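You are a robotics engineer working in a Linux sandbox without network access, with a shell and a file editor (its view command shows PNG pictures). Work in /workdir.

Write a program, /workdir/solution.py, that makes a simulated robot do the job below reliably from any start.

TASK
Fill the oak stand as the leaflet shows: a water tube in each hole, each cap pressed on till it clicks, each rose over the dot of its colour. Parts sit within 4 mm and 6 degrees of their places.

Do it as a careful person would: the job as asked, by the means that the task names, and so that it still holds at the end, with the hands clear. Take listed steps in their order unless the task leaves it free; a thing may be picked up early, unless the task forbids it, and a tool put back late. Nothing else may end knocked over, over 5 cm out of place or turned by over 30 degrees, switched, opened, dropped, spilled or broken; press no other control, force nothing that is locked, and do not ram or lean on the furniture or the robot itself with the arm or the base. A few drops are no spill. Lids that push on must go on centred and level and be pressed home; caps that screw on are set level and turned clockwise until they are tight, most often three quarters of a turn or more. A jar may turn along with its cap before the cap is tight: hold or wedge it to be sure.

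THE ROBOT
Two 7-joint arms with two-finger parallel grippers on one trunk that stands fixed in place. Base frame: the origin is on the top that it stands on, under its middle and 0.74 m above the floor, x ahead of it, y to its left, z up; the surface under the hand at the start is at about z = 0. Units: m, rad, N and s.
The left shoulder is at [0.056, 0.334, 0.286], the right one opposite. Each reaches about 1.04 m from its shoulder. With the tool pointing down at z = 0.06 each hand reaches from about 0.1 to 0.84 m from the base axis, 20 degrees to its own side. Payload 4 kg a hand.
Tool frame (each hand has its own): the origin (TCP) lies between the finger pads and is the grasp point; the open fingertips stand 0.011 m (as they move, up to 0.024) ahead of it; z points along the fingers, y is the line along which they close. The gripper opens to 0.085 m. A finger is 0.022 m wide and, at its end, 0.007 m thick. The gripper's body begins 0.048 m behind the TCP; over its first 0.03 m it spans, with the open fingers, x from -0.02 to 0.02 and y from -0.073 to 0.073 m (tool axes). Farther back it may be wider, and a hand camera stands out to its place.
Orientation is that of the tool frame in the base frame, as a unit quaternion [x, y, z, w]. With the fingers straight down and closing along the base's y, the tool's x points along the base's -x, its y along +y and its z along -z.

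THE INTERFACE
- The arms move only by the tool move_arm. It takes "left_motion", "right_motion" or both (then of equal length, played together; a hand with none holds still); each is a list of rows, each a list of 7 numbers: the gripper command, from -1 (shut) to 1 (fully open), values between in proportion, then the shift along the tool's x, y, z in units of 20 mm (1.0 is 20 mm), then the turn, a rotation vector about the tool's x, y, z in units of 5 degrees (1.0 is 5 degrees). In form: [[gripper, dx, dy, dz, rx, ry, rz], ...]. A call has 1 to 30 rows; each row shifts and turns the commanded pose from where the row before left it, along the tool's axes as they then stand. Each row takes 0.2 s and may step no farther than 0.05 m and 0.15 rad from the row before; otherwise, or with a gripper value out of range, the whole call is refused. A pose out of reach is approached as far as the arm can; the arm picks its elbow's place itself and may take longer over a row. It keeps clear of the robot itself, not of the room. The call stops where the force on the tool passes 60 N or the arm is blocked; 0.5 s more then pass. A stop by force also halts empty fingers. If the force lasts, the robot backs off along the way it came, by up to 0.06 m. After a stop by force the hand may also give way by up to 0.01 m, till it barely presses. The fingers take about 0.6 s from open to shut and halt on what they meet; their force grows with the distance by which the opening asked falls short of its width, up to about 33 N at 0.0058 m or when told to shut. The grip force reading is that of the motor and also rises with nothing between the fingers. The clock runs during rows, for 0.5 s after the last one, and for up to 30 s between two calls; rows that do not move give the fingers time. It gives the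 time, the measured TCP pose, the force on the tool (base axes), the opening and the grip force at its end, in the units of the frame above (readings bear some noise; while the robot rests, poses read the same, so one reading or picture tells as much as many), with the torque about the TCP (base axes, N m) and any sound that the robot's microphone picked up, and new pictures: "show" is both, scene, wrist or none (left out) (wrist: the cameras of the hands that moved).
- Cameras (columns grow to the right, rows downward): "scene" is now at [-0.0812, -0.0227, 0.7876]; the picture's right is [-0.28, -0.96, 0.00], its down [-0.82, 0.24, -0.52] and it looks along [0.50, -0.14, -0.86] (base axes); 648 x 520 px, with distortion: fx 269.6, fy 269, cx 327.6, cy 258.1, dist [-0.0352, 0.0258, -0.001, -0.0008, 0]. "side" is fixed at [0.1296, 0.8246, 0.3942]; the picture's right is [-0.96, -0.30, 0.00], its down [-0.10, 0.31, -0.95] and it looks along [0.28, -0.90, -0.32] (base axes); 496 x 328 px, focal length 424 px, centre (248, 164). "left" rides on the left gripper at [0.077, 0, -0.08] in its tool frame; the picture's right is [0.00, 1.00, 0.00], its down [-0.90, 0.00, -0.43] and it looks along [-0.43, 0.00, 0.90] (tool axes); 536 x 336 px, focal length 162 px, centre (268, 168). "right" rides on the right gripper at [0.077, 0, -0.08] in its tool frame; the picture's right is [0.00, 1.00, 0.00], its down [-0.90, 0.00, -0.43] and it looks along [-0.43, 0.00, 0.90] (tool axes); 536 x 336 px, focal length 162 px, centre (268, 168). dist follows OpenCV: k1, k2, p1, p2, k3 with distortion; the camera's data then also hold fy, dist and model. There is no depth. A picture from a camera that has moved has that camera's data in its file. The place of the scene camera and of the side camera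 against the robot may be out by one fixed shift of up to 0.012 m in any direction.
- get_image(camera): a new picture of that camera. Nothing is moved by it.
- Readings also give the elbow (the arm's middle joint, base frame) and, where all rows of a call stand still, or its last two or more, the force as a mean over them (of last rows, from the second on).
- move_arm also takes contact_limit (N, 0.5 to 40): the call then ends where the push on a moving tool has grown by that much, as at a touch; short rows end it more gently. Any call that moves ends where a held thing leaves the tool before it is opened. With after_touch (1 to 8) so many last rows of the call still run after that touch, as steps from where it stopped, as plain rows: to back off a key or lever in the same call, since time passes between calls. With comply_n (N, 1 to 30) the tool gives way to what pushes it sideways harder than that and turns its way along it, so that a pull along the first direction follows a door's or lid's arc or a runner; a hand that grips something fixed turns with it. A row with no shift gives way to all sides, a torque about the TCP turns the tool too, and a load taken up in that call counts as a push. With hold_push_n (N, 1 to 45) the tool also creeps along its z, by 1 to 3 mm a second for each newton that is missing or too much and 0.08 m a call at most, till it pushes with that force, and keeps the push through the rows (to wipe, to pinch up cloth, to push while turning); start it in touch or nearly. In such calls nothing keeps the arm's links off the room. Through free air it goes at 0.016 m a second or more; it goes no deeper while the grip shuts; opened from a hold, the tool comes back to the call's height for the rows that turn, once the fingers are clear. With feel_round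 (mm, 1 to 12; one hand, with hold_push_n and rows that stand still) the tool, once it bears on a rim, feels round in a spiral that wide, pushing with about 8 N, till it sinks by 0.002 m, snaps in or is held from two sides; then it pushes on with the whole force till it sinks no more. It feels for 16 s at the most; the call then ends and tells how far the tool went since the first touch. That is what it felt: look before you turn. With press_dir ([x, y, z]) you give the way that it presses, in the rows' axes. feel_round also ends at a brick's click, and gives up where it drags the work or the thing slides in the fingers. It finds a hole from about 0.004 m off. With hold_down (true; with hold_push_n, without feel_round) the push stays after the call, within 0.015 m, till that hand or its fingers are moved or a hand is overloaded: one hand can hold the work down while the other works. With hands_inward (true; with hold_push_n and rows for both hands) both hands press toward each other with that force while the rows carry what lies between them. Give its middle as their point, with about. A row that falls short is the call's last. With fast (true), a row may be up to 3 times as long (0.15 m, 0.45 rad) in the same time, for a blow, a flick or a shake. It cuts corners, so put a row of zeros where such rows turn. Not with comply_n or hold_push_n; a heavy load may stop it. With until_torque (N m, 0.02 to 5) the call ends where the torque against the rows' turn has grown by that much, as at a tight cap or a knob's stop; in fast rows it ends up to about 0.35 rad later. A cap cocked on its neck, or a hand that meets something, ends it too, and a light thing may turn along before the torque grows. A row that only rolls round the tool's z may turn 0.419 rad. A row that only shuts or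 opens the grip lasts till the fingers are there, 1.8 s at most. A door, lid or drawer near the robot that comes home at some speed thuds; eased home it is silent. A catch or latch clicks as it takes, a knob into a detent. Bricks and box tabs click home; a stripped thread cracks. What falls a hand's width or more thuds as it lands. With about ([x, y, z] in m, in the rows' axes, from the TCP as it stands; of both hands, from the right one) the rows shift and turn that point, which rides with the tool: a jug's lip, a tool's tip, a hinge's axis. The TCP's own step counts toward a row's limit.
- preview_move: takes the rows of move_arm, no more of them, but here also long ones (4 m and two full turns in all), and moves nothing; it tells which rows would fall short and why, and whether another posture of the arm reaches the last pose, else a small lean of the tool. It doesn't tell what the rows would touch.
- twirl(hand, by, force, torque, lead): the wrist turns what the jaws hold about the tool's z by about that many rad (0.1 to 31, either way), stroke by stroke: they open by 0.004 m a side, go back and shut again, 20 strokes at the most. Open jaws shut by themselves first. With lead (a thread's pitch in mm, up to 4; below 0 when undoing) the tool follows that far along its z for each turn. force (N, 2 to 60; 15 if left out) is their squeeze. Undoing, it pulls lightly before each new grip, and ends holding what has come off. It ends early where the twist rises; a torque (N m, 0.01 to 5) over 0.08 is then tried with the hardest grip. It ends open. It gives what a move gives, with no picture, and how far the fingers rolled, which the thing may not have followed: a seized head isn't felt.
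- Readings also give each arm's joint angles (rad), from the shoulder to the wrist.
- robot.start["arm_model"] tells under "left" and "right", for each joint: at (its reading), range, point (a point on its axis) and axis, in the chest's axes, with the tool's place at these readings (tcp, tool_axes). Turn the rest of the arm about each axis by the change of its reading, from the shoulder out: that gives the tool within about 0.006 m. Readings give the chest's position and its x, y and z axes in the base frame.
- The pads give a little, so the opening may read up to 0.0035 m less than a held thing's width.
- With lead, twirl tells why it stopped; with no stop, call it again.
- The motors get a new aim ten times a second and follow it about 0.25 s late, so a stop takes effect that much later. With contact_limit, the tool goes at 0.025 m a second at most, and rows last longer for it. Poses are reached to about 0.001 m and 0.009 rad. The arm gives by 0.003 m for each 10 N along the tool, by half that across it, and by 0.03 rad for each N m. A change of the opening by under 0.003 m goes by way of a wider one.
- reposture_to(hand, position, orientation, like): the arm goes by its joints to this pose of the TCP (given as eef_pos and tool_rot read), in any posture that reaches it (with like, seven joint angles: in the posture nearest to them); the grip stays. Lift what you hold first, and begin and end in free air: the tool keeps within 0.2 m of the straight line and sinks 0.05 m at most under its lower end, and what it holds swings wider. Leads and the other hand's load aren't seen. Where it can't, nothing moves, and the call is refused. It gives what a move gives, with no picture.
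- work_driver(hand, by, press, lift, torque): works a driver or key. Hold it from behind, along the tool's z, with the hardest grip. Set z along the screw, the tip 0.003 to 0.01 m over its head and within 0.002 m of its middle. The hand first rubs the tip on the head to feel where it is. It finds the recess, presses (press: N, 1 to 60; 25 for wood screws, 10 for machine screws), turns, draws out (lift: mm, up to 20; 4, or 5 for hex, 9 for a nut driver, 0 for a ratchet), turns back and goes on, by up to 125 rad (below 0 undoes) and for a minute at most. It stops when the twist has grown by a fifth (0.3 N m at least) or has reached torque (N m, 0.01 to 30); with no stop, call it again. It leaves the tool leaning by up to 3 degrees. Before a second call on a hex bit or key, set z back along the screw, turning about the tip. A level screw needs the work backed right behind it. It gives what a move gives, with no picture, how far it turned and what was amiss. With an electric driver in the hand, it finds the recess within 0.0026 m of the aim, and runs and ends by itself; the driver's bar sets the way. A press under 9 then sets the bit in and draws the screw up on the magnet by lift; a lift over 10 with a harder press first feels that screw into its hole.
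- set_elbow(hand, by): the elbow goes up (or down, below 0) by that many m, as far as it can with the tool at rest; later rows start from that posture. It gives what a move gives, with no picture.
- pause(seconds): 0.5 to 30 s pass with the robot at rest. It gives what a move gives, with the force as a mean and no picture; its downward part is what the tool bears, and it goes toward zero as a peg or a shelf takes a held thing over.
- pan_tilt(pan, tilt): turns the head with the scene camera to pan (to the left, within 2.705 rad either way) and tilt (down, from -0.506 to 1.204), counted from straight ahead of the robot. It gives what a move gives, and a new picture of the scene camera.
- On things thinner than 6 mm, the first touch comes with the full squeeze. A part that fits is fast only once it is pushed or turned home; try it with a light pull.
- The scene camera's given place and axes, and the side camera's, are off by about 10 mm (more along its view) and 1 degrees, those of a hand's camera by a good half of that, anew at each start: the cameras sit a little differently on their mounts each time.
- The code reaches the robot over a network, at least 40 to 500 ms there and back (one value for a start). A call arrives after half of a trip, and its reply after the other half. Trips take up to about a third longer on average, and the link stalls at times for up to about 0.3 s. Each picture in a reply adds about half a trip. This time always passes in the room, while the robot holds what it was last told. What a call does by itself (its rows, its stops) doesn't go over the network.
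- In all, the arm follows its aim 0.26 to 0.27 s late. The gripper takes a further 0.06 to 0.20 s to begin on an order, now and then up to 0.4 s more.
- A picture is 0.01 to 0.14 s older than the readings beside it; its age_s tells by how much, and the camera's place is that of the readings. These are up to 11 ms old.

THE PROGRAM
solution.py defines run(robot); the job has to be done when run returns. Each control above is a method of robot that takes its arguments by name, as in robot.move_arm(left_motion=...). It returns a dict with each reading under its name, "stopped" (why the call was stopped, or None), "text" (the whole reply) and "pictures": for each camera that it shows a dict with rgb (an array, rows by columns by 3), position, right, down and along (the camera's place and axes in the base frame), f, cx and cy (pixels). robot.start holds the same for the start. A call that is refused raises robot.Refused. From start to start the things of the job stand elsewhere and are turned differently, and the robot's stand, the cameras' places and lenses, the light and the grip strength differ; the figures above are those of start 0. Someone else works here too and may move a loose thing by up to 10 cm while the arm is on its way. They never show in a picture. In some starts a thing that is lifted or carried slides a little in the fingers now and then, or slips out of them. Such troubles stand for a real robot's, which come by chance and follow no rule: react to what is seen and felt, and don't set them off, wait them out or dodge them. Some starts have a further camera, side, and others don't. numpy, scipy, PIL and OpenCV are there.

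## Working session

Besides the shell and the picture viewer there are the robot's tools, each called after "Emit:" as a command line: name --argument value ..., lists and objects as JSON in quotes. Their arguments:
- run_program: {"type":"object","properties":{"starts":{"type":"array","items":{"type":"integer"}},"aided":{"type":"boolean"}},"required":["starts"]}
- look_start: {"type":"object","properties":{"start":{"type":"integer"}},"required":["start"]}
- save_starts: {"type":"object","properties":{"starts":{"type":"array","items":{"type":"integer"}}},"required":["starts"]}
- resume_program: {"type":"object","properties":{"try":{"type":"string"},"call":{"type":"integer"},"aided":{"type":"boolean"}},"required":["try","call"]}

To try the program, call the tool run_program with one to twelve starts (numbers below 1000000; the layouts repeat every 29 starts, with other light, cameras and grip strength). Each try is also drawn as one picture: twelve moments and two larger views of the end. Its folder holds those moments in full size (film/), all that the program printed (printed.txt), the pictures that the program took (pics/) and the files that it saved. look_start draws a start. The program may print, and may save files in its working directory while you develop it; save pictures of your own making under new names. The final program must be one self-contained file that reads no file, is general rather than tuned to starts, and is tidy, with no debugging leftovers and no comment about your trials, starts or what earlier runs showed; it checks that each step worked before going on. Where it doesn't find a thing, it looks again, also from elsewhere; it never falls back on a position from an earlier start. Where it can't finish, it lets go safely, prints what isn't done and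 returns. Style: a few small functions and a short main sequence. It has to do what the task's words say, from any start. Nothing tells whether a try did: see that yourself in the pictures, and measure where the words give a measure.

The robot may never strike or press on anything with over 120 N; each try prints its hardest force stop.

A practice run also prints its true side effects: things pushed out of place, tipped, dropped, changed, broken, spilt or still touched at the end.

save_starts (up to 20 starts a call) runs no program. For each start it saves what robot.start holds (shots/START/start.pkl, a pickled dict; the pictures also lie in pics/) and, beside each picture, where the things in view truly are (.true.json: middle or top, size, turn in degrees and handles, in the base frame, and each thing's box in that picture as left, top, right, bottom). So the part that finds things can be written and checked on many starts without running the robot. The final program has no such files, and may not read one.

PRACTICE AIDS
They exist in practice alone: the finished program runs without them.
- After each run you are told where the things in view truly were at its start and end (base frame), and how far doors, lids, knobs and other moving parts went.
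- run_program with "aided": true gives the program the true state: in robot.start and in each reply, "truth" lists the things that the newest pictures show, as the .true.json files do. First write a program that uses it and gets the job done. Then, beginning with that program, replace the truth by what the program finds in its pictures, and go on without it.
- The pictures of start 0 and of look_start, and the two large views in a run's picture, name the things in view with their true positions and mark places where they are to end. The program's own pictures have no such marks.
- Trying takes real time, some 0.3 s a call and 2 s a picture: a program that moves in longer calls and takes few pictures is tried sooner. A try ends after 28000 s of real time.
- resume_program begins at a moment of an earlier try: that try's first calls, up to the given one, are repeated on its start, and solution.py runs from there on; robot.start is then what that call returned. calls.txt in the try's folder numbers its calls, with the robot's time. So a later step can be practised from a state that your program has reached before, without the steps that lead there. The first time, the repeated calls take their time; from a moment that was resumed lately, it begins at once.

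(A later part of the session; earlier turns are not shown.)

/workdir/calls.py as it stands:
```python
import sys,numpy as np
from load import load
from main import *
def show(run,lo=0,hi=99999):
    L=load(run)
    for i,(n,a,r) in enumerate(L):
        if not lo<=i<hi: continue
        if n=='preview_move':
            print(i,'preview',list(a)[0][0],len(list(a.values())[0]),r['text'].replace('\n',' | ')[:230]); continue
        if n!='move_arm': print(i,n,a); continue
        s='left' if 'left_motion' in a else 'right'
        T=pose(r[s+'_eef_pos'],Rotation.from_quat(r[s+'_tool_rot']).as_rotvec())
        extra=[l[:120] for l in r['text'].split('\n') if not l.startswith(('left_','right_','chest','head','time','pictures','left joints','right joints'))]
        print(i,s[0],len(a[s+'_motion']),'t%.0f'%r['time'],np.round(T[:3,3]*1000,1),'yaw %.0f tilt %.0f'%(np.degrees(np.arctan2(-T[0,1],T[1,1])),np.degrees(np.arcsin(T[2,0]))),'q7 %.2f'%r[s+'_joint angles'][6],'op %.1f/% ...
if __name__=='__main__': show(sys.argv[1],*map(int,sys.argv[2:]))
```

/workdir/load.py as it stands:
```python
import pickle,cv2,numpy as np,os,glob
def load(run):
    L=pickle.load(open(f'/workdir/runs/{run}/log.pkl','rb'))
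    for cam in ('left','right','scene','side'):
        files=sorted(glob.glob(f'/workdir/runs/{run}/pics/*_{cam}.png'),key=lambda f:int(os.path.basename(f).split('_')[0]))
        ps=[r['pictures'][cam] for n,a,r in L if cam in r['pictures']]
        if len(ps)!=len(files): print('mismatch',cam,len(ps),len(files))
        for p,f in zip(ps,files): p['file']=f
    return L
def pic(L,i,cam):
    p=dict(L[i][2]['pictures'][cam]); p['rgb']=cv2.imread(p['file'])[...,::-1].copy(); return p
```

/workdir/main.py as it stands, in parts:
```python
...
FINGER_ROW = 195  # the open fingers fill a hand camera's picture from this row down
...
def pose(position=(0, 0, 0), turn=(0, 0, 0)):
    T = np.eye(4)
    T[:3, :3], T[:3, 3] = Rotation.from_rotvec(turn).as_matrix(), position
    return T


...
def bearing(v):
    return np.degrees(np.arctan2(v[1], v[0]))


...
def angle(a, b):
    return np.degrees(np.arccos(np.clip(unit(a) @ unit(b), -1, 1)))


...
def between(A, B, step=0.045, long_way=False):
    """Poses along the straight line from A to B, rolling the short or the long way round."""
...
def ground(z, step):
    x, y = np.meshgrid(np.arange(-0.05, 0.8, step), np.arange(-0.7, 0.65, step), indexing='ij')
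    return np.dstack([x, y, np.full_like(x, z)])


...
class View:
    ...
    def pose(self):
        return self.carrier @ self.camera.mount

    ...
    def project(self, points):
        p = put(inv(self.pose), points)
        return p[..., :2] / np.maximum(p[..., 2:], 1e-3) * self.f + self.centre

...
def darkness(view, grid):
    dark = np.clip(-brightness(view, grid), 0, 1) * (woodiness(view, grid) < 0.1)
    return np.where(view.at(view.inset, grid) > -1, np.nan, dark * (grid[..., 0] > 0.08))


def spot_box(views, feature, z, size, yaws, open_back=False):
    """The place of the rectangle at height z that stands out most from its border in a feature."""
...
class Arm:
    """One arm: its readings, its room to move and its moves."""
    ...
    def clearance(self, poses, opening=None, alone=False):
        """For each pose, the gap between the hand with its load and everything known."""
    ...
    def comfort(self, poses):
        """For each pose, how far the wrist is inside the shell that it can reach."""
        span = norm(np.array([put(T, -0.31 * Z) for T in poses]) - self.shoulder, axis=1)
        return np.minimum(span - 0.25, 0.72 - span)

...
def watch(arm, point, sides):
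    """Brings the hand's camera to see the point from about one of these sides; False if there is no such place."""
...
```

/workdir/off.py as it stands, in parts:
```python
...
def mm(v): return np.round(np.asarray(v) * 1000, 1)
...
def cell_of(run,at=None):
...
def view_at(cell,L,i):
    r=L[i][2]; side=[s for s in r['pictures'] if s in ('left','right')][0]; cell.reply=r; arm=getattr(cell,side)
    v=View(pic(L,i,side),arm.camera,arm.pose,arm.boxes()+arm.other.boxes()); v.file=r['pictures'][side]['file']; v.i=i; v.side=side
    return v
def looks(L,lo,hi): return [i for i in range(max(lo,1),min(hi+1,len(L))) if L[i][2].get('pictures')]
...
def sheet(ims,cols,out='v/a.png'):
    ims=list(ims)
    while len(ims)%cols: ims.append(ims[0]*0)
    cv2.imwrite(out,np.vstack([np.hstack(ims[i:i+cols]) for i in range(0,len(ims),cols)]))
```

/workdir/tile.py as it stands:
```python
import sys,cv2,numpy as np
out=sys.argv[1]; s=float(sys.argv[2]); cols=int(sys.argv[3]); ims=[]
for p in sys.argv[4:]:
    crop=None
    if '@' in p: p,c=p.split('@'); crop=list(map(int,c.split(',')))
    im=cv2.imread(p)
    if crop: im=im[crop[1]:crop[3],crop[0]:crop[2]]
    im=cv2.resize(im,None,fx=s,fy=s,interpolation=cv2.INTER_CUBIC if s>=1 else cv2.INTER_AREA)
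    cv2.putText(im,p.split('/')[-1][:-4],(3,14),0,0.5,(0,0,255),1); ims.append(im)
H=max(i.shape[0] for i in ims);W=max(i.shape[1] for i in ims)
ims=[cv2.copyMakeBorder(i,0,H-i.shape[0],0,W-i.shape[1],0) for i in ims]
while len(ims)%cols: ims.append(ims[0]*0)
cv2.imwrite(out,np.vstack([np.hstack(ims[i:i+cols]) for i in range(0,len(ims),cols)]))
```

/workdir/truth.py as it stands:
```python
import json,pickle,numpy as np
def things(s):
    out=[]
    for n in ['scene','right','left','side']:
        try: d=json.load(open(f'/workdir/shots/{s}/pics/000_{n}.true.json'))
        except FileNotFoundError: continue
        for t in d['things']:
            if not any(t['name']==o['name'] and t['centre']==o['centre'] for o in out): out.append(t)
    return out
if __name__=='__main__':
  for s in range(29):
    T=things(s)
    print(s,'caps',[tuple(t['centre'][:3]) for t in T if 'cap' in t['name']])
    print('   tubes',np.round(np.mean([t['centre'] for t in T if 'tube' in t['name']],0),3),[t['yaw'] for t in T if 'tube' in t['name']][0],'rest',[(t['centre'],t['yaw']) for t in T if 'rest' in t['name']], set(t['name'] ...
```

View /workdir/runs/021_start3/film.png

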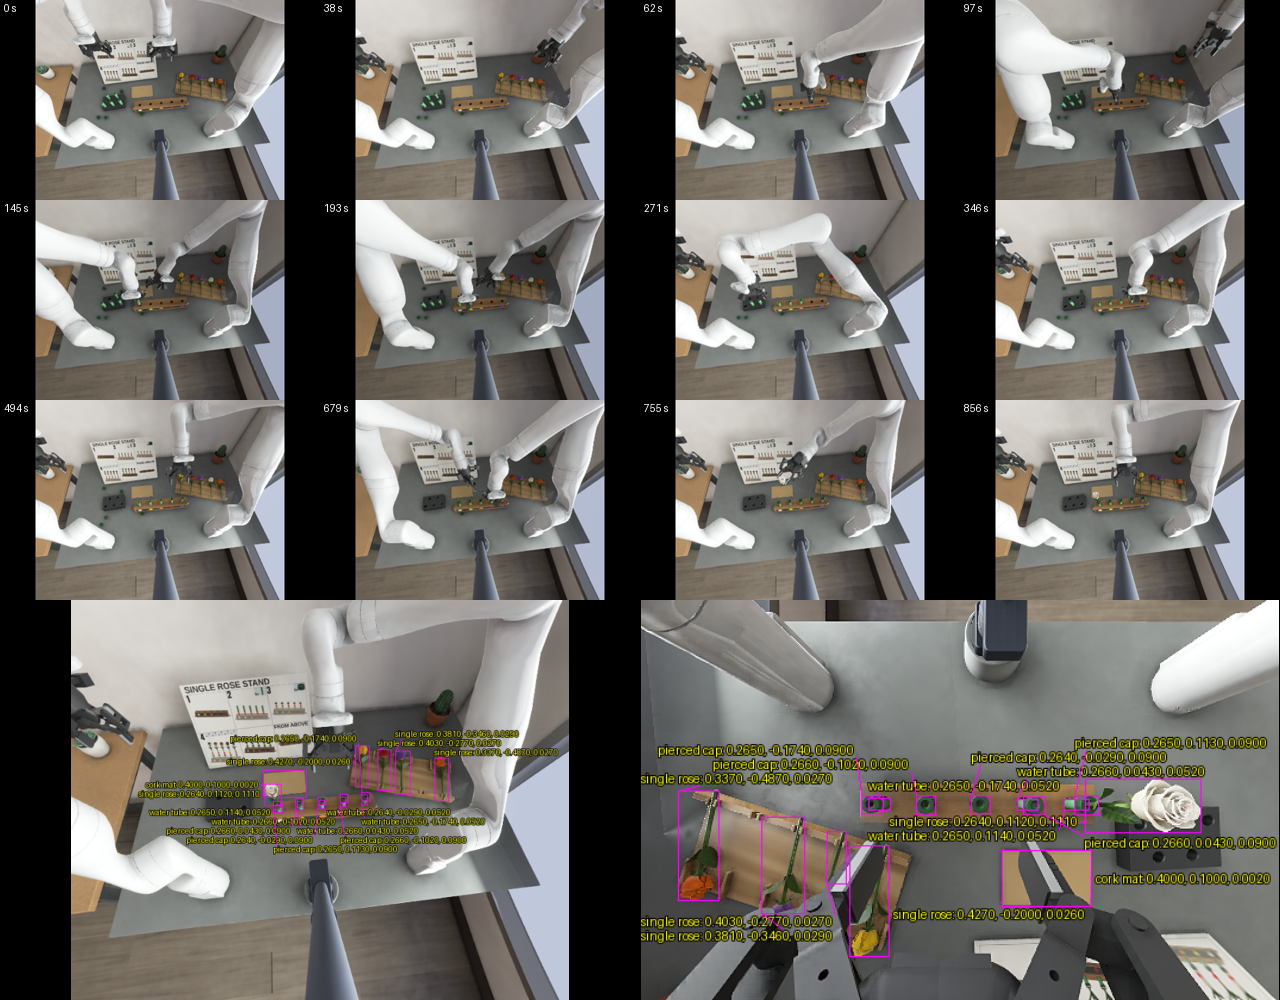

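```bash
cd /workdir && python calls.py 021_start3 461 495 | cut -c1-170; python calls.py 021_start3 128 131 | cut -c1-250; python - <<'E'
from off import *
import subprocess
run='021_start3'; L=load(run); cell=cell_of(run)
V=[view_at(cell,L,i) for i in looks(L,245,267)]
subprocess.run(['python','tile.py','v/a.png','0.9','3']+[v.file for v in V]+[view_at(cell,L,i).file for i in (480,481,494)])
grid=ground(0.03,0.004)
maps=np.array([np.where(v.project(grid)[...,1]<FINGER_ROW,darkness(v,grid),np.nan) for v in V])
pic_=np.nansum(maps,0)/np.maximum(np.isfinite(maps).sum(0),1)
ims=[np.where(np.isfinite(m),255-m*400,128).clip(0,255).astype(np.uint8)[::-1,::-1] for m in list(maps)+[pic_]]
sheet(ims,4,'v/b.png')
E
```

```text
461 r 1 t730 [ 424.5 -433.    93.3] yaw -15 tilt -8 q7 2.35 op 52.1/0.1 F [0.1, -1.0, -0.8] ['510_right'] 
462 r 2 t732 [ 430.  -438.8   65.5] yaw -17 tilt 2 q7 2.44 op 52.1/0.1 F [0.3, 0.5, -0.8]  
463 r 6 t733 [ 429.7 -439.    36.2] yaw -17 tilt 2 q7 2.38 op 52.1/0.0 F [0.2, 0.3, 0.3]  
464 r 2 t735 [ 429.7 -439.    36.1] yaw -17 tilt 2 q7 2.38 op 56.1/0.1 F [0.4, 1.3, 0.5]  
465 r 2 t736 [ 429.7 -439.    36.1] yaw -17 tilt 2 q7 2.38 op 49.8/0.1 F [0.3, 0.4, -1.0]  
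466 r 2 t737 [ 429.7 -439.    36. ] yaw -17 tilt 2 q7 2.38 op 54.0/0.0 F [0.3, 0.4, 0.1]  
467 r 2 t738 [ 429.4 -438.8   36.2] yaw -17 tilt 2 q7 2.38 op 46.9/0.1 F [-0.4, -0.4, 0.2]  
468 r 2 t740 [ 429.4 -438.8   36.1] yaw -17 tilt 2 q7 2.38 op 50.5/0.0 F [-0.8, 0.2, 0.5]  
469 r 2 t741 [ 429.4 -438.8   36. ] yaw -17 tilt 2 q7 2.38 op 44.4/1.0 F [0.2, -0.1, 0.2]  
470 r 2 t742 [ 429.4 -438.6   37.1] yaw -17 tilt 2 q7 2.38 op 48.5/0.1 F [0.7, 0.4, 0.2]  
471 r 2 t744 [ 429.4 -438.5   36.9] yaw -17 tilt 2 q7 2.38 op 42.3/0.7 F [0.8, -0.2, -1.5]  ['stopped in row 2 (right hand): the held thing left the tool; the commanded p
472 r 2 t746 [ 429.4 -438.5   36.9] yaw -17 tilt 2 q7 2.38 op 46.3/0.0 F [0.7, 0.4, 0.2]  
473 r 2 t747 [ 429.4 -438.5   36.9] yaw -17 tilt 2 q7 2.38 op 41.6/3.9 F [-0.1, 0.3, -0.1]  
474 r 6 t749 [ 429.2 -438.8   97.7] yaw -17 tilt 2 q7 2.49 op 41.6/3.7 F [0.1, 0.2, -0.3]  
475 preview r 19 every row is in reach
476 r 30 t755 [288.5  48.3 308.8] yaw 139 tilt -66 q7 -0.37 op 41.6/3.4 F [0.1, -0.9, -0.8]  
477 r 4 t757 [272.6 106.  309.3] yaw 135 tilt -90 q7 -0.67 op 41.6/3.3 F [0.1, -0.4, -0.2]  
478 preview l 13 every row is in reach
479 l 13 t760 [286.5 236.1 130.5] yaw 135 tilt -0 q7 0.90 op 85.1/0.1 F [-0.2, 0.0, 0.1]  
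480 r 1 t761 [272.6 105.8 309.2] yaw 135 tilt -90 q7 -0.67 op 41.6/4.0 F [-0.1, -0.6, 0.2] ['530_right'] 
481 l 1 t762 [286.8 236.3 130.7] yaw 135 tilt -0 q7 0.90 op 85.1/0.1 F [-0.3, -0.4, -0.3] ['/531_left'] 
482 r 4 t764 [276.8  99.1 269.6] yaw 135 tilt -88 q7 -0.58 op 41.6/3.5 F [0.1, 0.6, 0.8]  
483 r 1 t764 [277.   99.1 269.3] yaw 135 tilt -88 q7 -0.57 op 41.6/3.9 F [-0.3, -0.2, 0.1]  
484 r 1 t765 [275.8  99.3 270.6] yaw 135 tilt -88 q7 -0.57 op 41.6/3.4 F [-0.9, 0.1, -0.7]  
485 r 1 t766 [275.8  99.3 270.4] yaw 135 tilt -88 q7 -0.57 op 41.6/3.3 F [0.4, 0.0, -0.5]  
486 r 1 t767 [274.9  99.3 271.4] yaw 135 tilt -88 q7 -0.57 op 41.6/3.4 F [0.8, -0.1, 0.1]  
487 r 1 t768 [274.9  99.3 271.2] yaw 135 tilt -88 q7 -0.57 op 41.6/3.3 F [0.2, -0.1, 0.5]  
488 r 1 t768 [275.7  98.1 269.9] yaw 135 tilt -88 q7 -0.57 op 41.6/3.0 F [-0.7, -0.6, -1.0]  
489 r 1 t769 [275.5  98.1 270. ] yaw 135 tilt -88 q7 -0.57 op 41.6/3.7 F [-0.6, -0.2, -0.2]  
490 r 1 t770 [275.9  99.2 269.1] yaw 135 tilt -88 q7 -0.57 op 41.6/3.3 F [-0.4, 0.3, -0.4]  
491 r 17 t774 [274.4 101.4 187.1] yaw 135 tilt -88 q7 -0.45 op 41.6/3.6 F [-0.3, 0.2, -0.7]  
492 r 2 t775 [274.4 101.4 187.2] yaw 135 tilt -88 q7 -0.45 op 52.6/0.1 F [0.4, 0.1, -0.5]  
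493 r 3 t776 [310.2  65.  184.4] yaw 135 tilt -88 q7 -0.49 op 52.6/0.0 F [0.0, 0.7, -0.1]  
494 l 1 t777 [286.8 236.2 130.7] yaw 135 tilt -0 q7 0.90 op 85.1/0.1 F [0.2, 0.1, -0.6] ['/544_left'] 
128 preview l 23 every row is in reach
129 l 30 t229 [273.4  83.3 220. ] yaw 95 tilt -4 q7 0.90 op 17.1/34.0 F [-0.3, 1.0, -0.6]  
130 l 13 t233 [266.5 -30.1 179.9] yaw -0 tilt 15 q7 2.32 op 17.1/34.2 F [-0.6, 0.6, -0.2]  
```

View /workdir/v/a.png

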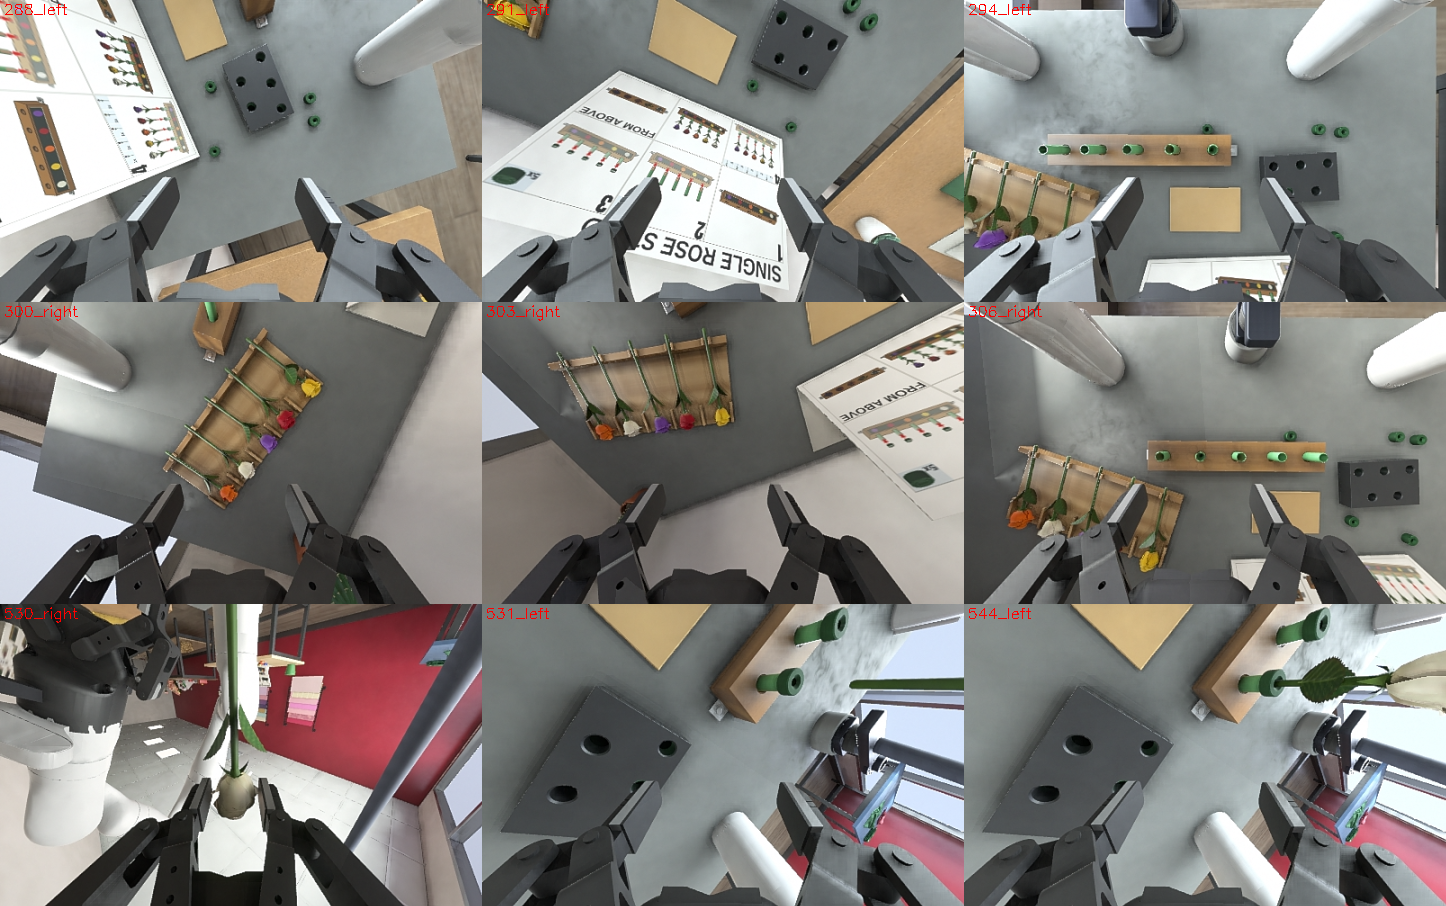

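View /workdir/v/b.png

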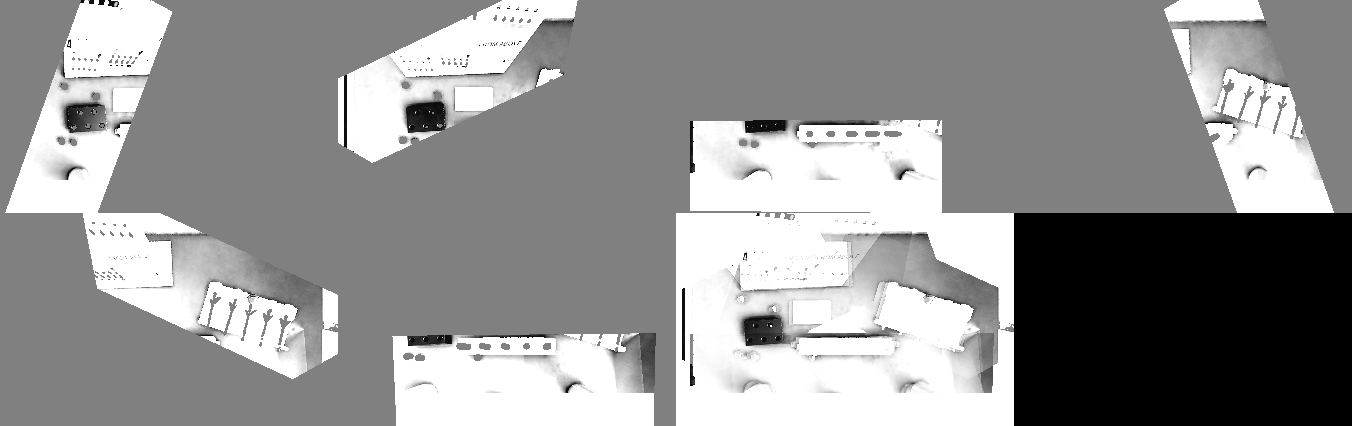

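```bash
cd /workdir && python - <<'E'
from off import *
import main
run='021_start3'; L=load(run); cell=cell_of(run,130); cell.reply=L[130][2]; cell.loose=cell.loose[1:]
print([t for t in L[538][2]['truth'] if t['centre'][2]>0.1])
arm=cell.right
def visit(self,goals,gap=0.012,then=()):
    c,cl=self.comfort(goals),self.clearance(goals)
    print(len(goals),(c>0).sum(),(cl>gap).sum(),((c>0)&(cl>gap)).sum())
    for k in np.flatnonzero((c>0)&(cl>gap))[:8]:
        g=goals[k]; start=self.pose
        A,B=start,pose(Z*(start[2,3]-g[2,3]))@g
        path=between(A,B)+between(B,g)
        print(mm(g[:3,3]),round(angle(g[:3,2],-Z)),round(bearing(-g[:3,2])),mm(c[k]),mm(cl[k]),'path',mm(self.comfort(path).min()),mm(self.clearance(path).min()))
Arm.visit=visit
watch(arm,np.array([0.266,-0.03,0.087]),(75,275))
for run,rng in (('021_start3',(0,30)),('021_start3',(245,267)),('021_start3',(273,294)),('021_start3',(495,516))):
    V=[view_at(cell,L,i) for i in looks(L,*rng)][:6]
    for size in ((0.1,0.15),(0.11,0.155),(0.12,0.16)):
        T=spot_box(V,darkness,0.03,size,range(-90,90,5)); print(len(V),size,mm(T[:2,3]),round(bearing(T[:3,0])),end=' | ')
    print()
import json
D=[]
for s in range(29):
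    T=things(s); R=[t for t in T if 'single' in t['name']]; print(s,[(t['name'],t['centre'][:2],t['yaw']) for t in T if t['name'] not in ('single rose','water tube','pierced cap')])
E
```

```text
[{'name': 'single rose', 'centre': [0.264, 0.112, 0.111], 'size': [0.052, 0.035, 0.191], 'yaw': 43.0, 'tilt': 1, 'foot_top_z': [0.014, 0.207]}]
366 224 141 93
[374.7  60.7  93.7] 30 75 67.0 16.6 path -9.3 -78.7
[381.    6.1  81.1] 30 60 98.9 19.6 path 17.9 -64.0
[372.9  -8.   95.5] 45 60 54.2 16.7 path -3.4 -65.5
[394.5  29.5  93.7] 30 60 71.0 30.3 path -5.7 -61.4
[184.5  95.5  88.1] 30 90 118.5 29.1 path 35.8 -87.1
[ 372.6 -112.7  100.1] 45 -75 117.8 17.2 path 117.8 -26.5
[385.8 -74.5  75.5] 30 -60 173.5 26.6 path 173.5 -43.9
[229.  147.1 104.9] 30 75 50.3 34.6 path -23.1 -88.9
6 (0.1, 0.15) [354. 304.] 5 | 6 (0.11, 0.155) [342. 312.] 20 | 6 (0.12, 0.16) [330. 304.] 0 | 
6 (0.1, 0.15) [330. 336.] -70 | 6 (0.11, 0.155) [330. 304.] 5 | 6 (0.12, 0.16) [330. 304.] 0 | 
6 (0.1, 0.15) [326. 336.] -65 | 6 (0.11, 0.155) [334. 308.] 10 | 6 (0.12, 0.16) [330. 308.] 0 | 
6 (0.1, 0.15) [330. 336.] -65 | 6 (0.11, 0.155) [334. 304.] 10 | 6 (0.12, 0.16) [330. 304.] 0 | 
0 [('stem rest', [0.415, -0.328], -69.0)]
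1 [('leaflet', [0.554, 0.268], -89.0)]
2 [('leaflet', [0.619, 0.163], -89.0)]
3 [('leaflet', [0.602, 0.185], -88.0)]
4 [('leaflet', [0.577, 0.13], -90.0)]
5 [('stem rest', [0.435, -0.264], -109.0)]
6 [('leaflet', [0.56, 0.069], -89.0)]
7 [('cork mat', [0.364, 0.047], -70.0)]
8 [('leaflet', [0.467, 0.116], -90.0)]
9 [('leaflet', [0.52, 0.096], -88.0)]
10 [('leaflet', [0.569, 0.08], -90.0)]
11 [('leaflet', [0.616, 0.084], -88.0)]
12 [('leaflet', [0.594, 0.082], -91.0)]
13 [('leaflet', [0.594, 0.218], -92.0)]
14 [('leaflet', [0.623, 0.09], -89.0)]
15 [('leaflet', [0.588, 0.29], -84.0)]
16 [('leaflet', [0.574, 0.082], -89.0)]
17 [('leaflet', [0.593, 0.12], -85.0)]
18 [('leaflet', [0.619, 0.08], -90.0)]
19 [('leaflet', [0.541, 0.148], -84.0)]
20 [('leaflet', [0.521, 0.034], -91.0)]
21 [('leaflet', [0.472, 0.136], -91.0)]
22 [('leaflet', [0.616, -0.008], -90.0)]
23 [('stem rest', [0.433, -0.307], -83.0)]
24 [('tube block', [0.347, 0.349], -81.0)]
25 [('leaflet', [0.596, 0.086], -89.0)]
26 [('leaflet', [0.519, 0.03], -90.0)]
27 [('leaflet', [0.612, 0.119], -90.0)]
28 [('leaflet', [0.625, 0.09], -90.0)]
```

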